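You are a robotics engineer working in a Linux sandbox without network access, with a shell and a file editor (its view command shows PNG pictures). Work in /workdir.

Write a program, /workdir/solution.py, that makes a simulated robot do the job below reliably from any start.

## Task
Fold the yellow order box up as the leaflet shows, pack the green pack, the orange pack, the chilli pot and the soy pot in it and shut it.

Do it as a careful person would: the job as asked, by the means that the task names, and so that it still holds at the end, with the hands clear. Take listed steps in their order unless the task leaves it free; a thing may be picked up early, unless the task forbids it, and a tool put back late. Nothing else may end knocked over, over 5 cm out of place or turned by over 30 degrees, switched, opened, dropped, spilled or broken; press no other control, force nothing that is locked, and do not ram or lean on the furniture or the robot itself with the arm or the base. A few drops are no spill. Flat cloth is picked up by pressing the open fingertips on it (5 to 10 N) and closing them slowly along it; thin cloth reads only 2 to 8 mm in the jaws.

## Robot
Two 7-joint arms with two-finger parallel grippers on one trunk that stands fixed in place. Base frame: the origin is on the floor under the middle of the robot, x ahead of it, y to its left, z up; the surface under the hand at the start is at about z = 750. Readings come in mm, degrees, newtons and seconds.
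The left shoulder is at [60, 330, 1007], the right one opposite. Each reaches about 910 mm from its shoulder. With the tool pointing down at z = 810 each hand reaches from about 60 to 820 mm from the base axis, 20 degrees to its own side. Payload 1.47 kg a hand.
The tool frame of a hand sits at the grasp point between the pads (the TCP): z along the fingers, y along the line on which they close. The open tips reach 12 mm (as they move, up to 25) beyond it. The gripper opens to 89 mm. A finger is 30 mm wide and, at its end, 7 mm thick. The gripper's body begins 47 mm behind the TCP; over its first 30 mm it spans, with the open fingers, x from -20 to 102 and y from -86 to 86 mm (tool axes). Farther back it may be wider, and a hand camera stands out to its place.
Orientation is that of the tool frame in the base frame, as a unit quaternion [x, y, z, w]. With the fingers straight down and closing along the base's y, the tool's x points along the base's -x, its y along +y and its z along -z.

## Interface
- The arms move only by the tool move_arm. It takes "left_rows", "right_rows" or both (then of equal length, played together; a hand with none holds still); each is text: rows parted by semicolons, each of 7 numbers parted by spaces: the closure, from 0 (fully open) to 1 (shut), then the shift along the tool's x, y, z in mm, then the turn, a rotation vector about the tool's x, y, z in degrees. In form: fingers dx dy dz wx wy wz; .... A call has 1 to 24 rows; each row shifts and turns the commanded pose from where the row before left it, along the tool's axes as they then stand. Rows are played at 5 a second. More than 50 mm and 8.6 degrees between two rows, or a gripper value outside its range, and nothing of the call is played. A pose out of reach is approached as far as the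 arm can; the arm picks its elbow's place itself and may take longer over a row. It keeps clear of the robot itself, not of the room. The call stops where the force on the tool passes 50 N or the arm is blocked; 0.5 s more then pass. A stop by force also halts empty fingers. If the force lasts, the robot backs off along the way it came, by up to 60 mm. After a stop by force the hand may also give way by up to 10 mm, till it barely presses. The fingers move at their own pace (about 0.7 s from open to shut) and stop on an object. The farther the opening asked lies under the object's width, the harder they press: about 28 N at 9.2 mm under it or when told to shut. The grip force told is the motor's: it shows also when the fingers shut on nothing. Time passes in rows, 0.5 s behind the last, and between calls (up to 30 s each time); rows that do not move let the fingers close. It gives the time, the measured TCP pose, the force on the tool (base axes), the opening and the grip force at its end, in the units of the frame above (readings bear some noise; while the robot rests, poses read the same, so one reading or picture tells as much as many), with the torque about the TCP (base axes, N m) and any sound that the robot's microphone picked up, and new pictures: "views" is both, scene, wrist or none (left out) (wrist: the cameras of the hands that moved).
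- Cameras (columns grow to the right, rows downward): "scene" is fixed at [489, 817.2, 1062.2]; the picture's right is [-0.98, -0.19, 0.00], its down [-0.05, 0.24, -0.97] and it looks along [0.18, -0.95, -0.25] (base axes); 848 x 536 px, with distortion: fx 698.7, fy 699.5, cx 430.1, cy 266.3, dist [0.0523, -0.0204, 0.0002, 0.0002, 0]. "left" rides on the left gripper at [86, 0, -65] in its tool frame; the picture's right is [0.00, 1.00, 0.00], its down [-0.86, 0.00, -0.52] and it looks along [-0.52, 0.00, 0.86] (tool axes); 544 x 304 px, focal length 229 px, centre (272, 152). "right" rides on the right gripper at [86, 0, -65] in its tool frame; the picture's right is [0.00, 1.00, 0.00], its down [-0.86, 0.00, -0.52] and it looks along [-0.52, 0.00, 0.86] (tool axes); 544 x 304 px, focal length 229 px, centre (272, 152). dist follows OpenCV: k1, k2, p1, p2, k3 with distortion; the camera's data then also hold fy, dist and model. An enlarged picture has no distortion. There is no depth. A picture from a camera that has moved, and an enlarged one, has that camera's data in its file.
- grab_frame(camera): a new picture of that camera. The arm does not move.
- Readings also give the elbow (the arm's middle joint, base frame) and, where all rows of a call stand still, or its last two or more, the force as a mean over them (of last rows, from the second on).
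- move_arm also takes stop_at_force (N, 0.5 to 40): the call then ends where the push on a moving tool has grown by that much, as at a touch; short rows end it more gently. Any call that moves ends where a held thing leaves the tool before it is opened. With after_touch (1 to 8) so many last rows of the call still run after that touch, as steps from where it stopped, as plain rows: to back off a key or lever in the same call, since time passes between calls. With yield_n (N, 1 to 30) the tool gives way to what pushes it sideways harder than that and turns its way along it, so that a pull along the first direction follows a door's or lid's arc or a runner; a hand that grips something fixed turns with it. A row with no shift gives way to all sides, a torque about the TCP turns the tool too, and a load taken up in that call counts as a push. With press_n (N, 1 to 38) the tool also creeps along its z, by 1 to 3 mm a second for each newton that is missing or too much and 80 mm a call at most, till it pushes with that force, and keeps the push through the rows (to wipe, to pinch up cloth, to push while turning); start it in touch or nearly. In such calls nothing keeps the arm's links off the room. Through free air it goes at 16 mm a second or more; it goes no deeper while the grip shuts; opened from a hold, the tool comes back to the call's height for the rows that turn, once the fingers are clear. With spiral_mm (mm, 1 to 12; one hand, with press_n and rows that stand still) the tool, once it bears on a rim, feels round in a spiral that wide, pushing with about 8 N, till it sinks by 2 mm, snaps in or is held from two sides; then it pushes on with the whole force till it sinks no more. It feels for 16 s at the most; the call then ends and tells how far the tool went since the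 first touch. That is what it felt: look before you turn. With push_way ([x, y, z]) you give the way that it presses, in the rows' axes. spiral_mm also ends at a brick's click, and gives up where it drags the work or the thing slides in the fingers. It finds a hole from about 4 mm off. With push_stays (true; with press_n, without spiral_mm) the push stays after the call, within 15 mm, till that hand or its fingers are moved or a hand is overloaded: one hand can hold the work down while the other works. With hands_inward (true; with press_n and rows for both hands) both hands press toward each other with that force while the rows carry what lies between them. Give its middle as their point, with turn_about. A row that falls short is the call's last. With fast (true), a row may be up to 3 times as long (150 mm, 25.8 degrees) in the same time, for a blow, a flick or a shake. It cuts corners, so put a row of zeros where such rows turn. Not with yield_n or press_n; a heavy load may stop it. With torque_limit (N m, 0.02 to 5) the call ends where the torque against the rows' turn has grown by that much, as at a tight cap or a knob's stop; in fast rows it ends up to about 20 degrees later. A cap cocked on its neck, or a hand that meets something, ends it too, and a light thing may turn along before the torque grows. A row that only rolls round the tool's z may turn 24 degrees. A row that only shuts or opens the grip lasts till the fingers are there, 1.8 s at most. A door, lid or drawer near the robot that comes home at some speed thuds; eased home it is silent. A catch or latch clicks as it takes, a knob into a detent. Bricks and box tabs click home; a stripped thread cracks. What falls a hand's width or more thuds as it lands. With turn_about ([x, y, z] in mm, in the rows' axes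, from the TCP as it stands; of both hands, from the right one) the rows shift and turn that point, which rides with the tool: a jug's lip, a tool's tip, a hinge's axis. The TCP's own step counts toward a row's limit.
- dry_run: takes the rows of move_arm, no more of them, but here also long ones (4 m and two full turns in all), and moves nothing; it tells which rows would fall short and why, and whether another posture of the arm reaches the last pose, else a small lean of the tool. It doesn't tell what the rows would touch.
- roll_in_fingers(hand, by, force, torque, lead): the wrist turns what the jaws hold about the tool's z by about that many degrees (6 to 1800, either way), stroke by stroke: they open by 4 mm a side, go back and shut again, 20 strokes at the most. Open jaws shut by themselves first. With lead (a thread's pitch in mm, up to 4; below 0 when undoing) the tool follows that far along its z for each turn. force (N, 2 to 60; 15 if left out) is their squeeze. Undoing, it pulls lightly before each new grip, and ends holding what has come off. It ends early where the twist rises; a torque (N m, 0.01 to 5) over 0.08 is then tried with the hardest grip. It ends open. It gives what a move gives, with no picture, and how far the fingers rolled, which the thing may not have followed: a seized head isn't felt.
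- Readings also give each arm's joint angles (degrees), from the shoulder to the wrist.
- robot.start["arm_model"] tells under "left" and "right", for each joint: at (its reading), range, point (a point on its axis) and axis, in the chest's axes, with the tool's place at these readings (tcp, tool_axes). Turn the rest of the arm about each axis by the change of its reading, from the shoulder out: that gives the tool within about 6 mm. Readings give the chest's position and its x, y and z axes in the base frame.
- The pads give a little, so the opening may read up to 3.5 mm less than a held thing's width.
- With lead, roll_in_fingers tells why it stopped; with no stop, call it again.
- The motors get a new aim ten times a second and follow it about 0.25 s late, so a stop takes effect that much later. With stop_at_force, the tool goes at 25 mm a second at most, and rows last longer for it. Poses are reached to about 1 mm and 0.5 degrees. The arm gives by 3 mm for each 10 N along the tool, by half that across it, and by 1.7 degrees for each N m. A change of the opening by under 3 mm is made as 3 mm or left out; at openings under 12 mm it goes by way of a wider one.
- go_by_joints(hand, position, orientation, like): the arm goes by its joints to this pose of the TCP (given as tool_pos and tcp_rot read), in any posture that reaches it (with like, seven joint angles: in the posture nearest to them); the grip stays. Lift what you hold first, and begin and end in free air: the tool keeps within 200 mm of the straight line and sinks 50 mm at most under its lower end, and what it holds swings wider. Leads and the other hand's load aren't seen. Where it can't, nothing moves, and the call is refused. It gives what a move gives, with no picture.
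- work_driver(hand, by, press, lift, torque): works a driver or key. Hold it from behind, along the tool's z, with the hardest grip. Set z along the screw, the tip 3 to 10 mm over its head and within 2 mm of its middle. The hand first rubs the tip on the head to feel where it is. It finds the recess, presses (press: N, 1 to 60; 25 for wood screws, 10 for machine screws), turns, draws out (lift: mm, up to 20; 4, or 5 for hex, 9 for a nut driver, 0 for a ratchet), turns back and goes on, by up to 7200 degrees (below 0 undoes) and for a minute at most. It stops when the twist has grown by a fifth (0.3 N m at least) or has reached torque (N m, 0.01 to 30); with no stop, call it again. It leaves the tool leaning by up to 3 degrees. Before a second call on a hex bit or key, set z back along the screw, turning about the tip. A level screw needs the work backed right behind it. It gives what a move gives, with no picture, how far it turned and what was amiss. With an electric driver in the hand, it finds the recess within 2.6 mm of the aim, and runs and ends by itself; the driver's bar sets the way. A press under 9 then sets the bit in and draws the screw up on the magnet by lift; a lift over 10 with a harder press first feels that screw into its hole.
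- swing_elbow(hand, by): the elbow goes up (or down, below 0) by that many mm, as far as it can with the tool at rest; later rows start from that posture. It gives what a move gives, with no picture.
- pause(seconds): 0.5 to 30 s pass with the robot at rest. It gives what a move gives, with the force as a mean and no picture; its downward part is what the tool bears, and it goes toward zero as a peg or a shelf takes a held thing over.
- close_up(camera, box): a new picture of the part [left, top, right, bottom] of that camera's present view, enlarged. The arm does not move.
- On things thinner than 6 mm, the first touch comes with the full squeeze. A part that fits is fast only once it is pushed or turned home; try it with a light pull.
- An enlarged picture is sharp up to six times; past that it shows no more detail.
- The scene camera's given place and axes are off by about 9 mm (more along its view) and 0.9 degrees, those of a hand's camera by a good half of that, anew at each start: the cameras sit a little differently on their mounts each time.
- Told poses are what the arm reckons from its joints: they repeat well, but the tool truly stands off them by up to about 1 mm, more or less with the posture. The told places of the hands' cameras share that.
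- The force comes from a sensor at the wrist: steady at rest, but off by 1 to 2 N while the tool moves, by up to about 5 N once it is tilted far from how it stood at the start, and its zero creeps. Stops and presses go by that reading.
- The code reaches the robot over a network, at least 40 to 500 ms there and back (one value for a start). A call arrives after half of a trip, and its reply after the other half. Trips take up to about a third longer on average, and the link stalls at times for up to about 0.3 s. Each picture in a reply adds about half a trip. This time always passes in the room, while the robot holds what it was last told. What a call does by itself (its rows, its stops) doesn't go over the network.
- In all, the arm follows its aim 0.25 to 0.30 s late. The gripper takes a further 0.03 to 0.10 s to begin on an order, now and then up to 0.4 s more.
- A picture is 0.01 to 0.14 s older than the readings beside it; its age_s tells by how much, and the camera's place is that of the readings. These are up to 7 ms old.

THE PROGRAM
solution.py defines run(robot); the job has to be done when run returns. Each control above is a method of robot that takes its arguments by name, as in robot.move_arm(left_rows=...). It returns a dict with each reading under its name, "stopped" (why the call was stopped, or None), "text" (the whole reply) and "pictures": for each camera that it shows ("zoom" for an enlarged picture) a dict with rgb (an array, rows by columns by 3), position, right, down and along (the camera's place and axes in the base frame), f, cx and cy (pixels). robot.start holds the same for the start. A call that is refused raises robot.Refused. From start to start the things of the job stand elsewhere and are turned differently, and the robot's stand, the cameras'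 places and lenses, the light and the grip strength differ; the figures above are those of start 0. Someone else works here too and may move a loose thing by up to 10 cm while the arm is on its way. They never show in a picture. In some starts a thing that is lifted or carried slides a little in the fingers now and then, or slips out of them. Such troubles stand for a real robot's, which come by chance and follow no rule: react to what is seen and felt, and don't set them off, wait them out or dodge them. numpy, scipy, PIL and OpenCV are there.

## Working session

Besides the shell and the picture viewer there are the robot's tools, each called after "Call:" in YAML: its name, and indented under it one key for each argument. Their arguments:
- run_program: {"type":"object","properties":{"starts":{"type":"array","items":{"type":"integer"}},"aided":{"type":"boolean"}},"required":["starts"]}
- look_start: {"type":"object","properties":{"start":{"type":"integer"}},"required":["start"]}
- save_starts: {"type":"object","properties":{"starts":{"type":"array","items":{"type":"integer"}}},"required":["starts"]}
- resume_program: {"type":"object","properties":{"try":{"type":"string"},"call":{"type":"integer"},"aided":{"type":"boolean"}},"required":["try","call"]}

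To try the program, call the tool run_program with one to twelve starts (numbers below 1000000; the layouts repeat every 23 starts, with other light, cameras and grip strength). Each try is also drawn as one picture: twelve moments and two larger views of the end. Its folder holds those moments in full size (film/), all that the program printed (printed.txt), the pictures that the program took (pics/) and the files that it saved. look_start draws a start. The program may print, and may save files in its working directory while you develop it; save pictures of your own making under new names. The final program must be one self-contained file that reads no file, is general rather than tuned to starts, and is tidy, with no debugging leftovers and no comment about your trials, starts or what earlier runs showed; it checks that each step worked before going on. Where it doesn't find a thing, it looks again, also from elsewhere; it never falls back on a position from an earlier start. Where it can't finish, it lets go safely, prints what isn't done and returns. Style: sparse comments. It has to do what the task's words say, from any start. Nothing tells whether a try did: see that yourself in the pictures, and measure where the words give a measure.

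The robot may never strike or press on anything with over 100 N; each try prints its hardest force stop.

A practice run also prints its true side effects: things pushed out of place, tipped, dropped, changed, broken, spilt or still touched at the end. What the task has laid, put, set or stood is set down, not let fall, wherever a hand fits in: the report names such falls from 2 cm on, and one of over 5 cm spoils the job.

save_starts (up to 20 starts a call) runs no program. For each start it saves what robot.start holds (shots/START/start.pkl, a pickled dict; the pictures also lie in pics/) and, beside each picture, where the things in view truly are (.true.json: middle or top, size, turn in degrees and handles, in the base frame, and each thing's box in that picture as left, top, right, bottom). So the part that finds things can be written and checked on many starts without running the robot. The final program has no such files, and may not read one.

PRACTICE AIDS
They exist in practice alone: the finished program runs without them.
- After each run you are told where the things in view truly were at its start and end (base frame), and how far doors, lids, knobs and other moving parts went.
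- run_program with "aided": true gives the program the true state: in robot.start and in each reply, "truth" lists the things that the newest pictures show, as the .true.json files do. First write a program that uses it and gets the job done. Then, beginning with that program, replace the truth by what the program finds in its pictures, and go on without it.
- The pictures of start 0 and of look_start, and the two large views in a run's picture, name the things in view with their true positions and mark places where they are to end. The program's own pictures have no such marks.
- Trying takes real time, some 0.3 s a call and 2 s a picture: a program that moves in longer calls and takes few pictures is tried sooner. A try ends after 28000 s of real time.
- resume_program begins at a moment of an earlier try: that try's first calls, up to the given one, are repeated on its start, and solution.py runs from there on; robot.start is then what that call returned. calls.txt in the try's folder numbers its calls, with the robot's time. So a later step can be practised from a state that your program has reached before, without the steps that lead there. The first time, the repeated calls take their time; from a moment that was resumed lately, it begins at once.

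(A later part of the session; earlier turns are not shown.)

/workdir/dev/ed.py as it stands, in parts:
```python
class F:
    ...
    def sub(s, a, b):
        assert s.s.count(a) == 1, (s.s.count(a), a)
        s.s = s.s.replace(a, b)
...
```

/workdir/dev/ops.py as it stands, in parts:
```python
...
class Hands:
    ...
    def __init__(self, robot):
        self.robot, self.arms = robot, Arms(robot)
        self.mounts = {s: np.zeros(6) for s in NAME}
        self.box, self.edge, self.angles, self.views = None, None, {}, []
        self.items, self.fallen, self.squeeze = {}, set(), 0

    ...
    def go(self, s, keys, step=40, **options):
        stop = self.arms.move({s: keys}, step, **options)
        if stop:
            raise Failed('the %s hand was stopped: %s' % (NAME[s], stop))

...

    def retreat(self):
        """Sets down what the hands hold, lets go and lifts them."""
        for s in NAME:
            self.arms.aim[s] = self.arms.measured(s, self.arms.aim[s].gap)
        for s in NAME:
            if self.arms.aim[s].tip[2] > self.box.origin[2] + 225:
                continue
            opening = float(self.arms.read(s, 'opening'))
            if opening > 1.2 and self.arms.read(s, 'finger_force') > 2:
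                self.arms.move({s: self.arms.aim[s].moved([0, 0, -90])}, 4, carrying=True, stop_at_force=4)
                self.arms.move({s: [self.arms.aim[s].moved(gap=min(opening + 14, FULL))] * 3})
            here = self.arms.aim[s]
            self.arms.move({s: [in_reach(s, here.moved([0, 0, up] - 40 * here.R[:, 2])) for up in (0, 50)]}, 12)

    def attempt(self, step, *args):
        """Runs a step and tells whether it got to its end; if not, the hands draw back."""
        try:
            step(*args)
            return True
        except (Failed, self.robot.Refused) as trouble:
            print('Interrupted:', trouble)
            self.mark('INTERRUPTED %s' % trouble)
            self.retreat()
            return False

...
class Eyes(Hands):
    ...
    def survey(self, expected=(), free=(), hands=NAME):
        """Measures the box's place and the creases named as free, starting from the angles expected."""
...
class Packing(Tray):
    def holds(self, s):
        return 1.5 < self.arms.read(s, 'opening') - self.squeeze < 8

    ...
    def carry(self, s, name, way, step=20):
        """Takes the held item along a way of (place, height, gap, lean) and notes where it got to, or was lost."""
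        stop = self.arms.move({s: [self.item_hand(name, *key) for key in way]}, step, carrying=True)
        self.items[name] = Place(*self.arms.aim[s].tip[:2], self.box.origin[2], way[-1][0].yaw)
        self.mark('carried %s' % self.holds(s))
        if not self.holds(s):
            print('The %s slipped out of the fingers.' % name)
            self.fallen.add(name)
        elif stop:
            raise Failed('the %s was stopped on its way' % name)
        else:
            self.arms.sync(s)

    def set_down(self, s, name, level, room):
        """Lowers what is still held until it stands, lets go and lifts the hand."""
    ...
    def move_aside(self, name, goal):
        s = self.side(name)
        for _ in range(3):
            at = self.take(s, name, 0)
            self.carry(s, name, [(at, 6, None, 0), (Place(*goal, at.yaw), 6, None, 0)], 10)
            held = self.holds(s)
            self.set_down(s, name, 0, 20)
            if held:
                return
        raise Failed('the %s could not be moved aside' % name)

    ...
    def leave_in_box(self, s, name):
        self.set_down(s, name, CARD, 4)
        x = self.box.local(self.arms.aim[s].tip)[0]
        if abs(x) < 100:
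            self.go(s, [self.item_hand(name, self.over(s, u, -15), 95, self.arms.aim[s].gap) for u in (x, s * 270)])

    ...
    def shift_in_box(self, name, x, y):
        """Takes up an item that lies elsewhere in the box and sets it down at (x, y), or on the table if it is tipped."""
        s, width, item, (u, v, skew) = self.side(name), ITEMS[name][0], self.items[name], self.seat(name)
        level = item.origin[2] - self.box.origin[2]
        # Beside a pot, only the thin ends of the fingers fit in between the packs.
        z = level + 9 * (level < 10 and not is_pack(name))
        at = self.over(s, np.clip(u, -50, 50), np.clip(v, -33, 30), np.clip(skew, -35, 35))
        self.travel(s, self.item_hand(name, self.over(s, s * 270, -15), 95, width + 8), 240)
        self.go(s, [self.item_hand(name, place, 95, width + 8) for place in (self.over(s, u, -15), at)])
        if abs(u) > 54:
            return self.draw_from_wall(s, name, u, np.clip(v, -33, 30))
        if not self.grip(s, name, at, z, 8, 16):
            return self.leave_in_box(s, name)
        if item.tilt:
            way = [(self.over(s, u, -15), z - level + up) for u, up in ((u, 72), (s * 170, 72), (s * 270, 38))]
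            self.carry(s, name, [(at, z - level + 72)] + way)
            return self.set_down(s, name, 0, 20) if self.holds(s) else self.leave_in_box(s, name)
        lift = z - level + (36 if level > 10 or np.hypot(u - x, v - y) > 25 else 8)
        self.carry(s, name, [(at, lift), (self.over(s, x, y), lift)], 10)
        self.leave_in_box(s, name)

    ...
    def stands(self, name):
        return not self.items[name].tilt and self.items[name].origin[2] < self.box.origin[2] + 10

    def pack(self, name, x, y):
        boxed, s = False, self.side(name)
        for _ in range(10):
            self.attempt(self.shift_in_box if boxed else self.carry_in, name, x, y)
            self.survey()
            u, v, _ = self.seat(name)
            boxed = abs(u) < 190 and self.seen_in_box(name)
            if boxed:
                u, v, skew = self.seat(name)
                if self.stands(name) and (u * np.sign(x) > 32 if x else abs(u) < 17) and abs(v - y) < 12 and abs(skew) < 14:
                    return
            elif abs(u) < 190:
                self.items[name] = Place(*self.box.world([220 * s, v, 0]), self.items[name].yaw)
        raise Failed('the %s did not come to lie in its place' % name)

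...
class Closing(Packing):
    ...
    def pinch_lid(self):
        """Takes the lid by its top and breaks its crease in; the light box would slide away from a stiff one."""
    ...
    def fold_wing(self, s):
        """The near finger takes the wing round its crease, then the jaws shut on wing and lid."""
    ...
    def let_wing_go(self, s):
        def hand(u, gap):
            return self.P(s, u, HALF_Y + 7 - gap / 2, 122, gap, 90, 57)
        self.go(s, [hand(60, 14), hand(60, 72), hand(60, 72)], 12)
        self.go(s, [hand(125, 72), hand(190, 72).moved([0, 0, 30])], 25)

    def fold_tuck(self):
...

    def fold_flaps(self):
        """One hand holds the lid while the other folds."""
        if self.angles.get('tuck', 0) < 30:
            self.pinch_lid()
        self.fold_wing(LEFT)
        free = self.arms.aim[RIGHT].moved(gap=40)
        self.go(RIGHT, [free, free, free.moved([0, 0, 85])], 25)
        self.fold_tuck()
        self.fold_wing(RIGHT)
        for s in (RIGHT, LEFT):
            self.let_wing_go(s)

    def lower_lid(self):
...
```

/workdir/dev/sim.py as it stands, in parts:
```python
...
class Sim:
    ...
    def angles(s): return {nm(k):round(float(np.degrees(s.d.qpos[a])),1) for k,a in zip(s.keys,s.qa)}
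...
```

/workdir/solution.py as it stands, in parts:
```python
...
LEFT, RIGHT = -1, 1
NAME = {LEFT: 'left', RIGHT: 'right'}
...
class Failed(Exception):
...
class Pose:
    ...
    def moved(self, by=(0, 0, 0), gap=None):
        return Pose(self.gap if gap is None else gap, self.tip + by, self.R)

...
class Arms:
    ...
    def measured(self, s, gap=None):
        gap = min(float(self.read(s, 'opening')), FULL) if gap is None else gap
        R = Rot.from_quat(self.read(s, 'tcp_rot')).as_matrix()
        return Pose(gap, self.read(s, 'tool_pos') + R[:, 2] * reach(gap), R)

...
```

```bash
cd /workdir && cat dev/see.py
```

```text
# ---------------------------------------------------------------- pictures

def hand_parts(pose):
    """Corners of convex parts that together cover a hand."""
    g, r = pose.gap / 2, reach(pose.gap)
    parts = [[(a * x, b * y, z) for a in (-1, 1) for x, y, z in shape] for b in (-1, 1) for shape in (
        [(16, g, r), (16, g + 8, r), (16, g, r - 48), (16, g + 8, r - 48), (10, g + 14, r - 13), (10, g + 14, r - 48)],
        [(15, g + 2, r - 38), (15, g + 20, r - 38), (15, 0, -60), (8, g + 52, r - 62), (8, g + 52, r - 82)])]
    parts.append([(a * x, b * y, z) for a in (-1, 1) for b in (-1, 1) for x, y, z in ((25, 52, -47), (45, 50, -260))])
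    parts.append([(x, b * 17, z) for b in (-1, 1) for x, z in ((75, -62), (115, -70), (115, -110), (30, -130))])
    return [np.array(part) @ pose.R.T + pose.tcp for part in parts]


class View:
    """A hand camera's picture, white-balanced, with its yellow pixels and those that the hands hide."""

    def __init__(self, s, picture, hands, mount):
        self.s, self.picture, self.hands, self.mount = s, picture, hands, mount
        rgb = picture['rgb'].astype(np.float32)
        other = [part for part in hand_parts(hands[-s]) if ((part - picture['position']) @ picture['along']).min() > 20]
        self.hidden = self.cover(hand_parts(hands[s])[:4] + other)
        self.hidden = cv2.dilate(self.hidden, np.ones((5, 5), np.uint8) if mount.any() else np.ones((21, 21), np.uint8))
        top, low = rgb.max(axis=2), rgb.min(axis=2)
        grey = (low > 0.7 * top) & (low > 40) & (top < 245) & (self.hidden == 0)
        tint = np.median(rgb[grey] / rgb[grey][:, 1:2], axis=0) if grey.sum() > 2000 else 1
        self.rgb = (rgb / tint).astype(np.float32)
        r, g, b = cv2.split(cv2.GaussianBlur(self.rgb, (0, 0), 0.7))
        self.yellow = ((g - b > 0.45 * (g + 8)) & (g > 0.6 * r) & (g < 0.98 * r)).astype(np.float32)
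        self.vote = (2 * self.yellow - 1) * (self.hidden == 0)

    def project(self, points):
        p = self.picture
        axes = np.column_stack([p['right'], p['down'], p['along']])
        q = ((points - np.asarray(p['position'])) @ axes - self.mount[:3]) @ turn(self.mount[3:] / 10)
        return q[..., :2] / np.maximum(q[..., 2:], 5) * p['f'] + [p['cx'] - 0.5, p['cy'] - 0.5]

    def cover(self, parts):
        mask = np.zeros(self.picture['rgb'].shape[:2], np.uint8)
        corners = np.round(self.project(np.vstack(parts)) * 8).astype(np.int32)
        for part in np.split(corners, np.cumsum([len(part) for part in parts])[:-1]):
            cv2.fillConvexPoly(mask, cv2.convexHull(part), 1, shift=3)
        return mask


def pick(image, at, outside=0):
    return cv2.remap(image, at.astype(np.float32), None, cv2.INTER_LINEAR, borderValue=outside)


def plane(place, z, half, step):
    """Points of a level square round the place; the first index runs along its x."""
    g = np.arange(-(half // step), half // step + 1) * step
    return place.world(np.dstack([*np.meshgrid(g, g, indexing='ij'), np.full((len(g), len(g)), z)]))


def panel_frames(box, angles):
    frames = {None: (box.R, box.world([0, 0, CARD / 2]))}
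    for name, (parent, point, axis, _) in PANELS.items():
        R, t = frames[parent]
        fold, point = turn(np.multiply([*axis, 0], angles.get(name, 0))), np.array([*point, 0])
        frames[name] = R @ fold, t + R @ (point - fold @ point)
    return frames


def panel_corners(box, angles):
    frames = panel_frames(box, angles)
    return [np.array(outline) @ frames[name][0][:, :2].T + frames[name][1] for name, (*_, outline) in PANELS.items()]


def panel_edges(box, angles):
    """For points all along the panels' outlines: place, direction of the edge and normal of the panel."""
    frames, rows = panel_frames(box, angles), []
    for name, (points, directions) in EDGES.items():
        R, t = frames[name]
        rows.append([points @ R.T + t, directions @ R.T, np.broadcast_to(R[:, 2], points.shape)])
    return np.concatenate(rows, axis=1)


def find_blank(views, z):
    """Best place for the flat blank anywhere on the table."""
    step, best = 6, (-np.inf, None)
    shape = np.zeros((101, 101), np.float32)
    for *_, outline in PANELS.values():
        cv2.fillPoly(shape, [np.int32(np.round(np.array(outline)[:, ::-1] / step + 50))], 1)
    shape += 0.5 * (shape - cv2.dilate(shape, np.ones((9, 9), np.uint8)))
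    for yaw in range(-180, 180, 8):
        grid = plane(Place(500, 0, z, yaw), CARD, 620, step)
        votes = np.clip(sum(pick(view.vote, view.project(grid)) for view in views), -1, 1)
        score = cv2.filter2D(votes, -1, shape, borderType=cv2.BORDER_CONSTANT)
        i = np.unravel_index(score.argmax(), score.shape)
        best = max(best, (score[i], Place(*grid[i][:2], z, yaw)), key=lambda entry: entry[0])
    return best[1]


class Shape:
    """Fits the box's place, and the angles of the creases named, to its outline in the pictures."""

    def __init__(self, views, box, angles, creases=()):
        self.views, self.z, self.angles, self.creases = views, box.origin[2], angles, list(creases)
        self.guess = np.array([*box.origin[:2], box.yaw] + [angles.get(name, 0) for name in creases], float)
        self.values = self.guess

    def model(self, values=None):
        x, y, yaw, *angles = self.values if values is None else values
        return Place(x, y, self.z, yaw), {**self.angles, **dict(zip(self.creases, angles))}

    def overlap(self, values):
        corners = panel_corners(*self.model(values))
        doubt = 0.4 * np.abs(values - self.guess)[3:].sum()
        return sum(cv2.sumElems(view.vote * view.cover(corners))[0] for view in self.views) - doubt

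    def improve(self, candidates):
        score, values = max(((self.overlap(values), values) for values in candidates), key=lambda entry: entry[0])
        better = score > self.score
        if better:
            self.score, self.values = score, values
        return better

    def search(self):
        self.score, unit = self.overlap(self.values), np.eye(len(self.values))
        ways = [*unit[:2], unit[0] + unit[1], unit[0] - unit[1], 0.4 * unit[2], *1.5 * unit[3:]]
        for step in (4, 48, 24, 12, 6, 3, 1.5):
            for _ in range(8):
                if not any([self.improve([self.values + step * way, self.values - step * way]) for way in ways]):
                    break
            for name, way in zip(self.creases, unit[3:]):
                if step in (48, 6) and 'ear' in name[0]:
                    self.improve([self.values + (angle - self.values @ way) * way for angle in range(-50, 121, 8)])
        return self

    def match_edges(self, view, span):
        """Which outline points border the background, their outward normals and how far out the picture has them."""
        points, directions, _ = panel_edges(*self.model())
        cover, at = view.cover(panel_corners(*self.model())).astype(np.float32), view.project(points)
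        out = (view.project(points + directions) - at) @ [[0, 1], [-1, 0]]
        out /= np.linalg.norm(out, axis=1, keepdims=True) + 1e-9
        out *= np.sign(np.diff(pick(cover, at[:, None] + out[:, None] * [[2], [-2]])) + 1e-6)
        t = np.arange(-span - 2.5, span + 2.6, 0.5)
        line = at[:, None] + out[:, None] * t[:, None]
        model, yellow, blue = pick(cover, line), pick(view.yellow, line), pick(view.rgb[..., 2], line)
        drop = yellow[:, :-10] + yellow[:, 3:-7] - yellow[:, 7:-3] - yellow[:, 10:] - 0.03 * np.abs(t[5:-5])
        k = drop.argmax(axis=1)
        near = np.take_along_axis(blue, k[:, None] + np.arange(1, 11), axis=1)
        rise = near[:, -1:] - near[:, :3].mean(axis=1, keepdims=True)
        card = np.clip((near[:, -1:] - near) / np.maximum(rise, 1), 0, 1).sum(axis=1)
        offset = np.where(rise[:, 0] > 25, t[k + 1] - 0.25 + card / 2, t[k + 5])
        border = (model[:, (t < -0.9) & (t > -4)].min(axis=1) > 0.5) & (model[:, (t > 1.4) & (t < 4)].max(axis=1) < 0.5)
        border &= pick(view.hidden, line, 1).max(axis=1) == 0
        use = border & (drop.max(axis=1) > 1.2)
        return use, out[use], (at * out).sum(axis=1)[use] + offset[use], border.sum()

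    def refine(self, mounts=()):
        """Least squares on the outline; the cameras' mounts, if given, are fitted too. Sets `quality`,
        the share of the outline that lies where the model has it."""
        n = len(self.values)
        for span in (7, 4, 2.5):
            matches, start = [self.match_edges(view, span) for view in self.views], self.values

            def misses(x):
                for mount, values in zip(mounts, x[n:].reshape(-1, 6)):
                    mount[:] = values
                points, _, normals = panel_edges(*self.model(x[:n]))
                rows = []
                for view, (use, out, seen, _) in zip(self.views, matches):
                    faces = [(view.project(points[use] + side * normals[use]) * out).sum(axis=1) for side in (-1, 1)]
                    rows.append(np.maximum(*faces) - seen)
                return np.concatenate(rows + [(x[:n] - start) / 20, x[n:] / 8])
            fit = least_squares(misses, np.concatenate([self.values, *mounts]), loss='soft_l1', f_scale=0.4, max_nfev=12)
            self.values, left = fit.x[:n], misses(fit.x)[:-len(fit.x)]
        self.quality = (np.abs(left) < 1.5).sum() / max(sum(match[3] for match in matches), 60)
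        return self


def flap_angle(views, box, angles, name):
    """The angle at which a flap's free edges lie best on edges in the pictures; it may stand in front of other card."""
    points, directions = EDGES[name]
    free = np.abs(points[:, 0]) > 100

    def contrast(angle):
        R, t = panel_frames(box, {**angles, name: angle})[name]
        total = 0
        for view in views:
            at = view.project(points[free] @ R.T + t)
            out = (view.project((points + directions)[free] @ R.T + t) - at) @ [[0, 1], [-1, 0]]
            line = at[:, None] + out[:, None] / np.linalg.norm(out, axis=1)[:, None, None] * [[-1.5], [0], [1.5]]
            total += np.minimum(np.ptp(np.log(pick(view.rgb[..., 1], line) + 10), axis=1), 0.4).mean()
        return total
    return max(range(30, 111, 2), key=contrast)


def item_sketch(name, step, foot):
    """An item as seen in the plane of its top, where its foot appears shifted by `foot`:
    its colours, its extent, the part of its top that has its own colour, and a pack's stars and the label round them."""
    width, colour = ITEMS[name]
    n = 2 * ((np.array([27, 45] if width > 45 else [21, 21]) + np.abs(foot)) // step).astype(int) + 1
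    x, y = np.meshgrid(*[(np.arange(3 * k) - 1.5 * k + 0.5) * step / 3 for k in n], indexing='ij')

    def outline(t):
        u, v = x - t * foot[0], y - t * foot[1]
        return (abs(u) < 26 - 3 * t) & (abs(v - 1) < 43.5 - 3 * t) if width > 45 else np.hypot(u, v) < 20 - 6 * t
    top, whole = outline(0), np.any([outline(t) for t in np.linspace(0, 1, 5)], axis=0)
    if width > 45:
        ink = ((y > 17.5) | (abs(x) > 24.5) | (y < -41)) + 0.35 * (abs(x) < 20) * ((abs(y - 7) < 3) * 1.0 - (abs(y - 29.5) < 3.5))
    else:
        ink = (np.hypot(x, y) < 16.7) - 0.3 * (np.hypot(x, y) < 8)
    image = 220 + ink[..., None] * np.subtract(colour, 220)
    star = np.hypot(abs(x) - 10, abs(y + 12.7) - 8.3)
    image[(star < 5.5) & (width > 45)] = 210, 180, 110
    image[~top] = np.multiply(colour, 0.6)
    return [cv2.resize(a.astype(np.float32), (int(n[1]), int(n[0])), interpolation=cv2.INTER_AREA)
            for a in (image, whole, top * (ink > 0.9), star < 4.5, (star > 8) & (star < 12))]


def match_item(view, name, place, half, step, sides):
    """Best match of the item, turned like the place, in a square round it."""
    def mean(values, weights):
        return cv2.filter2D(values, -1, weights / weights.sum(), borderType=cv2.BORDER_CONSTANT)

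    def damp_glare(rgb):
        return rgb - 0.6 * rgb.mean(axis=2, keepdims=True)
    eye = place.local(view.picture['position'])
    image, whole, ink, stars, label = item_sketch(name, step, eye[:2] * ITEM_TOP / eye[2] * sides)
    image = damp_glare(image)
    image = (image - np.average(image.reshape(-1, 3), axis=0, weights=whole.ravel())) * whole[..., None]
    grid = plane(place, ITEM_TOP, half + step * max(whole.shape) / 2, step)
    at = view.project(grid)
    rgb = pick(view.rgb, at)
    seen = damp_glare(rgb)
    together = sum(cv2.filter2D(seen[..., c], -1, image[..., c]) for c in range(3)) / np.sqrt((image ** 2).sum() * whole.sum())
    spread = np.sqrt(np.maximum(mean((seen ** 2).sum(axis=2), whole) - (mean(seen, whole) ** 2).sum(axis=2), 0) + 40)
    own, red = np.subtract(*ITEMS[name][1][:2]), mean(rgb[..., 0] - rgb[..., 1], ink)
    fits = red / own > 0.1 if abs(own) > 50 else abs(red) < 18
    fits &= (mean(np.float32(pick(view.hidden, at, 1)), whole) < 0.1) & (mean(pick(view.yellow, at), ink) < 0.3)
    if is_pack(name):
        tan = (rgb[..., 0] - rgb[..., 2]) / (rgb.sum(axis=2) + 30)
        fits = fits * np.clip(0.6 + 12 * (mean(tan, stars) - mean(tan, label)), 0.6, 1)
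    score = together / spread * fits * (np.linalg.norm(grid[..., :2] - place.origin[:2], axis=2) <= half)
    i = np.unravel_index(score.argmax(), score.shape)
    return score[i], Place(*grid[i][:2], place.origin[2], place.yaw)


def find_item(view, name, around, half, sides=True):
    """Score and place of the item's best match within `half` of a point; in the box its sides do not show."""
    def best(places, turns, half, step):
        matches = [match_item(view, name, Place(*place.origin, place.yaw + by), half, step, sides)
                   for place in places for by in (turns if pack else [0])]
        return max(matches, key=lambda match: match[0])
    pack = is_pack(name)
    rough = [match_item(view, name, Place(*around, yaw), half, 3 if pack else 2.5, False) for yaw in range(0, 360, 20 if pack else 360)]
    _, place = best([place for _, place in sorted(rough, key=lambda match: -match[0])[:8]], (-7, 0, 7), 10 if pack else 24, 2)
    return best([place], range(-6, 7, 2), 4, 1)


def pot_masks(eye, tilt, step):
    """A tipped pot as seen in the plane of an upright one's top: its coloured parts, its white ones and a margin."""
    R, middle = turn([-tilt, 0, 0]), np.array([0, -6, 17.5] if tilt == ON_SIDE else [0, 0, 14.5])
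    ring, n = np.array([[cosd(a), sind(a), 0] for a in range(0, 360, 15)]), 2 * int(50 // step) + 1

    def covered(*discs):
        rays = np.vstack([radius * ring + [0, 0, height] for radius, height in discs]) @ R.T + middle - eye
        at = (eye[:2] + rays[:, :2] * (ITEM_TOP - eye[2]) / rays[:, 2:]) * 3 / step + 3 * n // 2
        return cv2.fillConvexPoly(np.zeros((3 * n, 3 * n), np.uint8), cv2.convexHull(np.int32(np.round(at[:, ::-1]))), 1) > 0
    cup, lid = covered((13, -14.5), (18, 11.5)), covered((20, 11.5), (20, 14.5))
    ink = cup & ~lid | covered((16.3, 14.5)) if (eye - middle) @ R[:, 2] > 13 else cup
    masks = ink, lid & ~ink, covered((18, -19.5), (25, 19.5)) & ~cup & ~lid
    return [cv2.resize(np.float32(mask), (n, n), interpolation=cv2.INTER_AREA) / max(mask.sum() / 9, 1) for mask in masks]


def find_fallen_pot(views, name, arounds, half, front):
    """Score and place of a pot that may lie any way up, within `half` of one of the points and behind x = front."""
    def features(view):
        r, g, b = cv2.split(view.rgb)
        top, low, table = np.maximum(r, g) + 1, view.rgb.min(axis=2), np.median(g[view.hidden == 0])
        if name == 'chilli pot':
            own = 3.5 * (r - g - 1.5 * np.maximum(g - b, 0)) / (r + 20)
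        else:
            own = np.minimum(2.2 - 2.4 * top / table, 4 * low / top - 1.2)
        return np.clip(cv2.merge([own, low / 190, np.ones_like(r)]), 0, 1) * (view.hidden == 0)[..., None]

    def match(place, half, step):
        grid, scores = plane(place, ITEM_TOP, half + 40, step), []
        for view, image in zip(views, images):
            ink, lid, margin = pot_masks(place.local(view.picture['position']), place.tilt, step)
            own, white, seen = cv2.split(pick(image, view.project(grid)))
            fit = cv2.filter2D(own, -1, ink - 0.7 * margin - 0.3 * lid) + cv2.filter2D(white, -1, 0.6 * lid - 0.3 * (ink + margin))
            scores.append(fit * (cv2.filter2D(seen, -1, margin) > 0.8))
        within = (np.linalg.norm(grid[..., :2] - place.origin[:2], axis=2) <= half) & (grid[..., 0] > front)
        score = (0.6 * np.max(scores, axis=0) + 0.4 * np.sum(scores, axis=0)) * within
        i = np.unravel_index(score.argmax(), score.shape)
        return score[i], Place(*grid[i][:2], place.origin[2], place.yaw, place.tilt)

    def best(matches, n):
        return sorted(matches, key=lambda match: -match[0])[:n]
    images = [features(view) for view in views]
    tiles = [np.add(around, [x, y, 0]) for around in arounds for x in arc(-half, half, 70) for y in arc(-half, half, 70)
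             if np.hypot(x, y) < half]
    poses = [(0, 0), (0, UPSIDE_DOWN)] + [(yaw, ON_SIDE) for yaw in range(0, 360, 20)]
    rough = best([match(Place(*tile, *pose), 50, 3) for tile in tiles for pose in poses], 30)
    return best([match(Place(*place.origin, place.yaw + by, place.tilt), 8, 1) for _, place in rough for by in (-7, 0, 7)], 1)[0]
```

```bash
cd /workdir && sed -n '/folding the lid/,$p' runs/050*/log.txt | cut -c1-190; cat dev/x2.py; grep -h 'wing pinched' runs/03[6-9]*/log.txt | awk '{print $4}' | sort -n | tr '\n' ' '
```

```text
## folding the lid's flaps
671 wing pinched 7.0 21.5: Lwing=172 | box [0 2 0] 0 lF[-1 -3 -1] rF[0 3 2] | J 13,71,55,49 14,-4,62,-54 Ry -323 z 1210 1269 t 1613
681 wing pinched 7.0 22.0: Rwing=172 tuck=70 | box [0 1 0] 0 lF[-1 -2 -1] rF[1 1 1] | J 13,71,55,50 3,70,60,47 Ry -358 z 1267 1207 t 1648
693 SURVEY q 0.95 at [481. -21.] -91 lid 7/9 tuck 71/70: Rwing=101 Lwing=104 lid=9 | box [ 0 -2  0] -0 | J 1,0,68,94 1,0,68,89 Ry -345 z 1268 1271 t 1671
AGAIN
697 wing pinched 2.7 18.6: Lwing=172 lid=1 | box [32  4  0] 3 | J 9,70,56,50 1,0,68,89 Ry -323 z 1204 1303 t 1685
698 INTERRUPTED the left wing is not between the jaws:  | box [32  4  0] 3 | J 9,70,56,50 1,0,68,89 Ry -323 z 1264 1304 t 1685
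704 SURVEY q 0.94 at [490. -55.] -91 lid 6/9 tuck 71/70: Lwing=104 lid=9 | box [-1 -2  0] -0 | J 9,0,68,94 1,0,68,89 Ry -323 z 1264 1304 t 1695
708 wing pinched 3.1 9.4: Lwing=172 lid=0 | box [28 -2  0] -1 | J 19,69,50,53 1,0,68,89 Ry -323 z 1195 1304 t 1718
709 INTERRUPTED the left wing is not between the jaws:  | box [28 -2  0] -1 | J 19,69,50,53 1,0,68,89 Ry -323 z 1255 1304 t 1718
718 SURVEY q 0.94 at [496. -85.] -96 lid 8/9 tuck 72/70: Lwing=104 lid=9 | box [ 0 -1  0] -0 | J 0,0,68,98 -1,0,68,84 Ry -324 z 1255 1303 t 1733
722 wing pinched 3.5 19.1: Lwing=172 lid=1 | box [26  1  0] 1 lF[-1  0  2] | J 15,66,54,56 -1,0,68,84 Ry -324 z 1161 1303 t 1752
723 INTERRUPTED the left wing is not between the jaws:  | box [26  1  0] 1 lF[-1  0  2] | J 15,66,54,56 -1,0,68,84 Ry -324 z 1237 1303 t 1752
730 SURVEY q 0.96 at [ 505. -111.] -101 lid 8/10 tuck 71/70: Lwing=104 lid=10 | box [ 0 -2  0] -0 | J 6,-1,69,100 -2,0,68,81 Ry -327 z 1237 1303 t 1765
FAILED Failed("the lid's flaps do not stay folded") 
731 end:  | box [ 0 -2  0] -0 | J 6,-1,69,100 -2,0,68,81 Ry -327 z 1294 1303 t 1765

class Inject(Dev):
    tricks = {}
    def carry_in(self, name, x, y):
        if not self.tricks.get(name): return super().carry_in(name, x, y)
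        kind = self.tricks[name].pop(0); s = self.side(name); say('INJECT', name, kind)
        at = self.take(s, name, 16)
        if kind[0] == 'wrong':
            pot = self.items[name]
            if abs(wrap(at.yaw - pot.yaw)) < 90:
                self.tricks[name].insert(0, kind)
                self.carry(s, name, self.way_to(at, self.over(s, s * 270, -15), 38)); self.set_down(s, name, 0, 20); return
        if kind[0] in ('tip', 'wrong'):
            there = Place(*self.box.world([s * 280, -15, 0]), self.box.yaw - s * 80)
            self.carry(s, name, self.way_to(at, there, 10) + [(there, 22, None, -52)]); self.set_down(s, name, 0, 20)
        else:
            _, u, v, z = kind
            way = [(self.over(s, s * max(a, u), b), c) for a, b, c in ((170, -15, 72), (u, -15, 72), (u, v, z))]
            self.carry(s, name, self.way_to(at, self.over(s, s * 270, -15), 38) + way)
            self.go(s, [self.arms.aim[s].moved(gap=ITEMS[name][0] + 10)] * 3)
            self.leave_in_box(s, name)
        self.fallen.add(name)
    def begin(self):
        a = self.arms.aim[LEFT]
        self.go(LEFT, [a.moved(gap=60)] * 3 + [a.moved([0, 0, 70], 60)], 15)
        self.park(); self.spread()
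        self.tricks = {'chilli pot': [('drop', 50, -15, 66)], 'soy pot': [('tip',), ('drop', 60, 0, 40), ('drop', 0, -25, 60)]}
        self.pack('chilli pot', 0, 28); self.mark('chilli in')
        self.pack('soy pot', 0, -19)
        for _ in range(3):
            self.attempt(self.gather)
            self.survey()
            if not all(self.seen_in_box(name) and self.stands(name) for name in ITEMS):
                raise Failed('not all four things are seen standing in the box')
            if max(abs(self.seat(name)[0]) for name in ITEMS) < 52:
                return
    def fill(self): self.begin()
    def fold_lid_flaps(self):
        super().fold_lid_flaps(); say('AGAIN'); super().fold_lid_flaps()
FIRST = 5
Job = Inject
0.0 0.0 0.0 6.7 6.7 6.7 6.7 6.7 6.8 6.8 6.8 6.8 6.8 6.8 6.8 6.8 6.8 6.9 6.9 6.9 6.9 7.1 7.2 7.2 7.2 7.2 7.2 7.2 7.2 7.2 7.2 7.2 7.2 7.2 7.2 7.3 7.3 7.3 7.3 7.3 7.3 7.3 7.3 7.5 7.6 7.7 
```

```bash
cd /workdir && ls runs | tail -50 | tr '\n' ' '; sed -n '/folding the lid/,$p' runs/039_start14/log.txt | cut -c1-190
```

```text
034_start21 034_start9 035_start0 035_start16 035_start19 035_start21 035_start3 035_start7 036_start0 036_start16 036_start19 036_start21 036_start7 037_start1 037_start2 037_start21 037_start4 037_start5 037_start6 037_start7 037_start8 038_start10 038_start11 038_start12 038_start13 038_start14 038_start15 038_start21 038_start7 038_start8 038_start9 039_start17 039_start18 039_start20 039_start22 039_start25 039_start3 039_start35 039_start37 040_start20 041_start20 042_start20 043_start20 044_start20 045_start20 046_start20 047_start20 048_start20 049_start20 050_start20 sed: can't read runs/039_start14/log.txt: No such file or directory
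```

```bash
cd /workdir && for r in 037_start2 037_start21; do sed -n '/folding the lid/,$p' runs/$r/log.txt | sed 's/| J.*//' | cut -c1-150; done; grep -c 'wing pinched' runs/03[89]*/log.txt
```

```text
## folding the lid's flaps
381 wing pinched 6.8 27.6: Lwing=172 | box [1 2 1] -0 lF[ 0 -5 -3] rF[0 3 3] 
391 wing pinched 7.2 11.9: Rwing=172 tuck=70 | box [1 1 1] -0 lF[ 1 -5 -2] rF[1 2 2] 
401 SURVEY q 0.98 at [541.  33.] -90 lid 7/9 tuck 70/70 Lwing 2/104 Rwing 0/102: Lwing=104 lid=9 Rwing=102 | box [0 0 1] 0 
STOP 405 stopped in row 5 (right hand): the held thing left the tool; the comma
410 wing pinched 0.0 22.5: front=90 Lwing=125 lid=-4 tuck=62 | box [-2 45  1] 0 lF[ 1 -3 -3] 
411 INTERRUPTED the left wing is not between the jaws:  | box [-2 45  1] 0 lF[ 1 -3 -3] 
418 SURVEY q 0.98 at [587.  35.] -91 lid 0/2 tuck 58/56 Lwing 92/104 Rwing 103/102: Lwing=104 lid=2 tuck=56 | box [ 0 -1  1] -0 
## shutting the lid
423 tuck in: lid=55 tuck=114 | box [-1 -2  1] -0 rF[ 0 -2  5] 
425 lid 89: back=91 lid=87 tuck=92 | box [ 0 -4  1] -1 rF[ 0 -1  2] 
433 SURVEY q 0.98 at [582.  36.] -92 lid 85/91: lid=91 tuck=88 | box [1 1 1] -0 
434 DONE:  | box [1 1 1] -0 
## folding the lid's flaps
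375 wing pinched 7.2 24.0: Lwing=172 | box [0 0 1] -1 lF[ 0 -4  1] rF[ 0  3 -1] 
STOP 382 stopped in row 3 (right hand): the arm was blocked (forearm on somethi
383 INTERRUPTED the right hand was stopped: stopped in row 3 (right hand): the arm was blocked (forearm on something outside); the commanded pose is n
STOP 387 stopped in row 5 (right hand): the arm was blocked (forearm on somethi
393 SURVEY q 0.97 at [494.  66.] -83 lid 8/10 tuck 59/60 Lwing 92/104 Rwing 0/0: lid=10 tuck=60 Lwing=104 | box [ 1 -2  1] -0 
STOP 397 stopped in row 7 (right hand): the held thing left the tool; the comma
402 wing pinched 0.0 18.9: lid=20 tuck=83 Lwing=119 | box [ 4 75  1] -7 
403 INTERRUPTED the left wing is not between the jaws:  | box [ 4 75  1] -7 
411 SURVEY q 0.93 at [570.  72.] -89 lid 19/20 tuck 79/71 Lwing 26/103 Rwing 131/0: tuck=71 Lwing=103 | box [ 0 -1  1] -1 
FAILED Failed("the lid's flaps do not stay folded") 
412 end:  | box [ 0 -1  1] -1 
runs/038_start10/log.txt:2
runs/038_start11/log.txt:2
runs/038_start12/log.txt:0
runs/038_start13/log.txt:2
runs/038_start14/log.txt:0
runs/038_start15/log.txt:0
runs/038_start21/log.txt:2
runs/038_start7/log.txt:2
runs/038_start8/log.txt:2
runs/038_start9/log.txt:2
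runs/039_start17/log.txt:2
runs/039_start18/log.txt:2
runs/039_start20/log.txt:0
runs/039_start22/log.txt:2
runs/039_start25/log.txt:2
runs/039_start3/log.txt:0
runs/039_start35/log.txt:2
runs/039_start37/log.txt:2
```

```bash
cd /workdir && cp -r dev bak8 && cd dev && cat ed.py && python3 - <<'E'
from ed import F
with F('ops.py') as f:
    f.sub('''    def retreat(self):
        """Sets down what the hands hold, lets go and lifts them."""
        for s in NAME:
            self.arms.aim[s] = self.arms.measured(s, self.arms.aim[s].gap)
        for s in NAME:
''','''    def retreat(self, hands=NAME):
        """Sets down what the hands hold, lets go and lifts them."""
        for s in NAME:
            self.arms.aim[s] = self.arms.measured(s, self.arms.aim[s].gap)
        for s in hands:
''')
    f.sub("def attempt(self, step, *args):","def attempt(self, step, *args, hands=NAME):")
    f.sub('''            self.retreat()
            return False''','''            self.retreat(hands)
            return False''')
    f.sub("self.items, self.fallen, self.squeeze = {}, set(), 0","self.items, self.fallen, self.lost, self.squeeze = {}, set(), False, 0")
    f.sub('''        if not self.holds(s):
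            print('The %s slipped''','''        self.lost = not self.holds(s)
        if self.lost:
            print('The %s slipped''')
    f.sub('''            held = self.holds(s)
            self.set_down(s, name, 0, 20)
            if held:
''','''            self.set_down(s, name, 0, 20)
            if not self.lost:
''')
    f.sub("return self.set_down(s, name, 0, 20) if self.holds(s) else self.leave_in_box(s, name)","return self.leave_in_box(s, name) if self.lost else self.set_down(s, name, 0, 20)")
    f.sub('''                if self.stands(name) and (u * np.sign(x) > 32 if x else abs(u) < 17) and abs(v - y) < 12 and abs(skew) < 14:
                    return
''','''                in_place = (u * np.sign(x) > 32 if x else abs(u) < 17) and abs(v - y) < 12 and abs(skew) < 14
                if in_place and self.stands(name) and not self.lost:
                    return
''')
    f.sub('''    def fold_flaps(self):
        """One hand holds the lid while the other folds."""
        if self.angles.get('tuck', 0) < 30:
            self.pinch_lid()
        self.fold_wing(LEFT)
        free = self.arms.aim[RIGHT].moved(gap=40)
        self.go(RIGHT, [free, free, free.moved([0, 0, 85])], 25)
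        self.fold_tuck()
        self.fold_wing(RIGHT)
        for s in (RIGHT, LEFT):
            self.let_wing_go(s)
''','''    def fold_left_wing(self):
        """The right hand holds the lid while the left folds its wing; then the left holds on for the other flaps."""
        self.pinch_lid()
        self.fold_wing(LEFT)
        free = self.arms.aim[RIGHT].moved(gap=40)
        self.go(RIGHT, [free, free, free.moved([0, 0, 85])], 25)
''')
with F('job.py') as f:
    f.sub('''        for _ in range(3):
            pinched = self.attempt(self.fold_flaps)
            self.survey({}, ['lid', 'tuck'] if 'tuck' in self.angles else ['lid'])
            if pinched and self.angles['tuck'] > 50:
                return
        raise Failed("the lid's flaps do not stay folded")
''','''        for _ in range(3):
            if self.attempt(self.fold_left_wing):
                break
            self.survey({}, ['lid'])
        else:
            raise Failed('the left wing could not be folded')
        if not any(self.attempt(self.fold_tuck, hands=[RIGHT]) for _ in range(3)):
            raise Failed('the tuck flap could not be folded')
        if not any(self.attempt(self.fold_wing, RIGHT, hands=[RIGHT]) for _ in range(3)):
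            raise Failed('the right wing could not be folded')
        for s in (RIGHT, LEFT):
            self.let_wing_go(s)
        self.survey({}, ['lid', 'tuck'])
        if self.angles['tuck'] < 45:
            raise Failed('the tuck flap does not stay folded')
''')
E
cd .. && ./mkdev && wc -l solution.py
```

```text
class F:
    def __init__(s, name): s.p='/workdir/dev/'+name; s.s=open(s.p).read()
    def __enter__(s): return s
    def __exit__(s, e, *a):
        if not e: open(s.p,'w').write(s.s)
    def sub(s, a, b):
        assert s.s.count(a) == 1, (s.s.count(a), a)
        s.s = s.s.replace(a, b)
    def between(s, a, b, new):
        assert s.s.count(a) == 1, (s.s.count(a), a)
        i = s.s.index(a); j = s.s.index(b, i) if b else len(s.s)
        s.s = s.s[:i] + new + s.s[j:]
1564 solution.py
```

Call:
run_program:
  starts: [49,66,61,58,60,46,47,48,50,51,52,53]
  aided: true

```text
start 49: the program ran to its end; ended at 1151 s after 491 calls; force stops 0; side effects: none; picture: runs/051_start49/film.png
truly, at the start (base frame, mm): yellow order box middle [479.0, 8.0, 751.0], turned -119.0 degrees; green pack middle [441.0, 305.0, 764.0], turned -61.0 degrees; yellow order box inside top [483.0, 6.0, 752.0], turned -119.0 degrees; orange pack middle [426.0, -329.0, 764.0], turned -90.0 degrees; chilli pot middle [536.0, 291.0, 764.0], turned -81.0 degrees; soy pot middle [560.0, -303.0, 764.0], turned -79.0 degrees; yellow order box left front ear middle [464.0, 156.0, 751.0], turned to -0.0 degrees (shut 90.0, open 0.0); yellow order box right wall top middle [402.0, -130.0, 751.0], turned to 0.0 degrees (shut 90.0, open 0.0); yellow order box right outer wall middle [417.0, -103.0, 751.0], turned to -0.0 degrees (shut 90.0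, open 0.0); yellow order box right inner wall middle [387.0, -156.0, 751.0], turned to 0.0 degrees (shut 90.0, open 0.0); yellow order box front wall middle [403.0, 50.0, 751.0], turned to 0.0 degrees (shut 90.0, open 0.0); yellow order box right back ear middle [494.0, -140.0, 751.0], turned to 0.0 degrees (shut 90.0, open 0.0); yellow order box left outer wall middle [541.0, 119.0, 751.0], turned to -0.0 degrees (shut 90.0, open 0.0); yellow order box left wall top middle [556.0, 146.0, 751.0], turned to 0.0 degrees (shut 90.0, open 0.0); yellow order box left inner wall middle [571.0, 172.0, 751.0], turned to 0.0 degrees (shut 90.0, open 0.0); yellow order box right front ear middle [345.0, -56.0, 751.0], turned to -0.0 degrees (shut 90.0, open 0.0)
truly, at the end (base frame, mm): yellow order box left wall top middle [486.0, 82.0, 808.0], turned to 90.7 degrees (shut 90.0, open 0.0); yellow order box right wall top middle [488.0, -110.0, 808.0], turned to 87.8 degrees (shut 90.0, open 0.0); yellow order box left outer wall middle [486.0, 84.0, 780.0], turned to 89.6 degrees (shut 90.0, open 0.0); yellow order box right outer wall middle [488.0, -113.0, 780.0], turned to 89.5 degrees (shut 90.0, open 0.0); yellow order box right lid wing middle [487.0, -102.0, 785.0], turned to 95.4 degrees (shut 90.0, open 0.0); yellow order box left lid wing middle [485.0, 71.0, 785.0], turned to 103.2 degrees (shut 90.0, open 0.0); yellow order box left inner wall middle [486.0, 80.0, 780.0], turned to 89.5 degrees (shut 90.0, open 0.0); yellow order box right inner wall middle [488.0, -107.0, 780.0], turned to 91.5 degrees (shut 90.0, open 0.0); yellow order box lid middle [487.0, -14.0, 806.0], turned to 91.2 degrees (shut 90.0, open 0.0); yellow order box back wall middle [545.0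, -14.0, 780.0], turned to 90.8 degrees (shut 90.0, open 0.0); yellow order box front wall middle [428.0, -15.0, 779.0], turned to 89.3 degrees (shut 90.0, open 0.0); box leaflet middle [858.0, -11.0, 883.0], turned -84.0 degrees
truly, parts that move: yellow order box left front ear turns from 90 (shut) to 0 (open) degrees: -0 at the start, -0 to 159.1 on the way, 89.5 at the end; yellow order box right wall top turns from 90 (shut) to 0 (open) degrees: 0 at the start, -0.3 to 92.5 on the way, 87.8 at the end; yellow order box right outer wall turns from 90 (shut) to 0 (open) degrees: -0 at the start, -0 to 90.4 on the way, 89.5 at the end; yellow order box right inner wall turns from 90 (shut) to 0 (open) degrees: 0 at the start, 0 to 92.4 on the way, 91.5 at the end; yellow order box front wall turns from 90 (shut) to 0 (open) degrees: 0 at the start, 0 to 135.2 on the way, 89.3 at the end; yellow order box right back ear turns from 90 (shut) to 0 (open) degrees: 0 at the start, -65.6 to 148.2 on the way, 89.5 at the end; yellow order box left outer wall turns from 90 (shut) to 0 (open) degrees: -0 at the start, -0 to 90.4 on the way, 89.6 at the end; yellow order box left wall top turns from 90 (shut) to 0 (open) degrees: 0 at the start, 0 to 103.1 on the way, 90.7 at the end
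The box is folded, packed and shut.

start 66: the program ran to its end; ended at 1093 s after 486 calls; force stops 0; side effects: none; picture: runs/051_start66/film.png
truly, at the start (base frame, mm): yellow order box middle [457.0, -72.0, 751.0], turned -111.0 degrees; green pack middle [479.0, 317.0, 764.0], turned -115.0 degrees; yellow order box inside top [461.0, -73.0, 752.0], turned -111.0 degrees; orange pack middle [502.0, -327.0, 764.0], turned -71.0 degrees; chilli pot middle [630.0, 297.0, 764.0], turned -119.0 degrees; soy pot middle [641.0, -343.0, 764.0], turned -115.0 degrees; yellow order box right inner wall middle [390.0, -247.0, 751.0], turned to 0.0 degrees (shut 90.0, open 0.0); yellow order box right wall top middle [401.0, -219.0, 751.0], turned to 0.0 degrees (shut 90.0, open 0.0); yellow order box right outer wall middle [412.0, -190.0, 751.0], turned to -0.0 degrees (shut 90.0, open 0.0); yellow order box right back ear middle [493.0, -216.0, 751.0], turned to 0.0 degrees (shut 90.0, open 0.0); yellow order box right front ear middle [334.0, -155.0, 751.0], turned to -0.0 degrees (shut 90.0, open 0.0); yellow order box left front ear middle [420.0, 73.0, 751.0], turned to -0.0 degrees (shut 90.0, open 0.0); yellow order box left inner wall middle [524.0, 104.0, 751.0], turned to 0.0 degrees (shut 90.0, open 0.0); yellow order box left wall top middle [513.0, 76.0, 751.0], turned to 0.0 degrees (shut 90.0, open 0.0); yellow order box left outer wall middle [502.0, 47.0, 751.0], turned to -0.0 degrees (shut 90.0, open 0.0); yellow order box right lid wing middle [581.0, -238.0, 751.0], turned to 0.0 degrees (shut 90.0, open 0.0)
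truly, at the end (base frame, mm): yellow order box left wall top middle [484.0, 76.0, 808.0], turned to 95.6 degrees (shut 90.0, open 0.0); yellow order box right wall top middle [479.0, -116.0, 808.0], turned to 86.5 degrees (shut 90.0, open 0.0); yellow order box left outer wall middle [484.0, 79.0, 780.0], turned to 89.6 degrees (shut 90.0, open 0.0); yellow order box right outer wall middle [479.0, -118.0, 780.0], turned to 89.5 degrees (shut 90.0, open 0.0); yellow order box left lid wing middle [482.0, 65.0, 785.0], turned to 103.2 degrees (shut 90.0, open 0.0); yellow order box right lid wing middle [478.0, -106.0, 785.0], turned to 101.4 degrees (shut 90.0, open 0.0); yellow order box left inner wall middle [483.0, 73.0, 780.0], turned to 83.6 degrees (shut 90.0, open 0.0); yellow order box right inner wall middle [479.0, -113.0, 780.0], turned to 92.8 degrees (shut 90.0, open 0.0); yellow order box lid middle [481.0, -20.0, 806.0], turned to 91.0 degrees (shut 90.0, open 0.0); yellow order box back wall middle [539.0, -21.0, 780.0], turned to 91.0 degrees (shut 90.0, open 0.0); yellow order box front wall middle [422.0, -18.0, 779.0], turned to 89.2 degrees (shut 90.0, open 0.0); yellow order box tuck flap middle [424.0, -19.0, 778.0], turned to 88.5 degrees (shut 90.0, open 0.0)
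truly, parts that move: yellow order box right inner wall turns from 90 (shut) to 0 (open) degrees: 0 at the start, -0.3 to 111.9 on the way, 92.8 at the end; yellow order box right wall top turns from 90 (shut) to 0 (open) degrees: 0 at the start, -0.4 to 88.5 on the way, 86.5 at the end; yellow order box right outer wall turns from 90 (shut) to 0 (open) degrees: -0 at the start, -0 to 90.4 on the way, 89.5 at the end; yellow order box right back ear turns from 90 (shut) to 0 (open) degrees: 0 at the start, -55.7 to 150.4 on the way, 89.5 at the end; yellow order box right front ear turns from 90 (shut) to 0 (open) degrees: -0 at the start, -0 to 158.3 on the way, 89.5 at the end; yellow order box left front ear turns from 90 (shut) to 0 (open) degrees: -0 at the start, -0.1 to 157.9 on the way, 89.5 at the end; yellow order box left inner wall turns from 90 (shut) to 0 (open) degrees: 0 at the start, 0 to 104.4 on the way, 83.6 at the end; yellow order box left wall top turns from 90 (shut) to 0 (open) degrees: 0 at the start, 0 to 103.5 on the way, 95.6 at the end
The green pack slipped out of the fingers.
The box is folded, packed and shut.

start 61: the program ran to its end; ended at 1061 s after 465 calls; force stops 0; side effects: none; picture: runs/051_start61/film.png
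truly, at the start (base frame, mm): yellow order box middle [462.0, -15.0, 751.0], turned -93.0 degrees; green pack middle [469.0, 332.0, 764.0], turned -81.0 degrees; yellow order box inside top [466.0, -15.0, 752.0], turned -93.0 degrees; orange pack middle [470.0, -276.0, 764.0], turned -63.0 degrees; chilli pot middle [644.0, 312.0, 764.0], turned -120.0 degrees; soy pot middle [597.0, -294.0, 764.0], turned -87.0 degrees; yellow order box left inner wall middle [473.0, 173.0, 751.0], turned to 0.0 degrees (shut 90.0, open 0.0); yellow order box right inner wall middle [451.0, -203.0, 751.0], turned to 0.0 degrees (shut 90.0, open 0.0); yellow order box left wall top middle [472.0, 143.0, 751.0], turned to 0.0 degrees (shut 90.0, open 0.0); yellow order box right back ear middle [540.0, -142.0, 751.0], turned to 0.0 degrees (shut 90.0, open 0.0); yellow order box right wall top middle [453.0, -172.0, 751.0], turned to 0.0 degrees (shut 90.0, open 0.0); yellow order box left outer wall middle [470.0, 112.0, 751.0], turned to -0.0 degrees (shut 90.0, open 0.0); yellow order box right lid wing middle [630.0, -137.0, 751.0], turned to 0.0 degrees (shut 90.0, open 0.0); yellow order box right outer wall middle [454.0, -142.0, 751.0], turned to -0.0 degrees (shut 90.0, open 0.0); yellow order box left front ear middle [384.0, 112.0, 751.0], turned to -0.0 degrees (shut 90.0, open 0.0); yellow order box left back ear middle [555.0, 101.0, 751.0], turned to 0.0 degrees (shut 90.0, open 0.0)
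truly, at the end (base frame, mm): yellow order box left wall top middle [478.0, 113.0, 808.0], turned to 89.4 degrees (shut 90.0, open 0.0); yellow order box right wall top middle [476.0, -80.0, 808.0], turned to 89.3 degrees (shut 90.0, open 0.0); yellow order box left outer wall middle [478.0, 115.0, 780.0], turned to 89.5 degrees (shut 90.0, open 0.0); yellow order box right outer wall middle [476.0, -82.0, 780.0], turned to 89.6 degrees (shut 90.0, open 0.0); yellow order box right lid wing middle [475.0, -72.0, 785.0], turned to 95.0 degrees (shut 90.0, open 0.0); yellow order box left lid wing middle [477.0, 102.0, 785.0], turned to 103.2 degrees (shut 90.0, open 0.0); yellow order box left inner wall middle [478.0, 110.0, 780.0], turned to 89.9 degrees (shut 90.0, open 0.0); yellow order box right inner wall middle [476.0, -77.0, 780.0], turned to 90.8 degrees (shut 90.0, open 0.0); yellow order box lid middle [477.0, 17.0, 806.0], turned to 91.0 degrees (shut 90.0, open 0.0); yellow order box back wall middle [535.0, 16.0, 780.0], turned to 91.0 degrees (shut 90.0, open 0.0); yellow order box front wall middle [418.0, 17.0, 779.0], turned to 89.3 degrees (shut 90.0, open 0.0)
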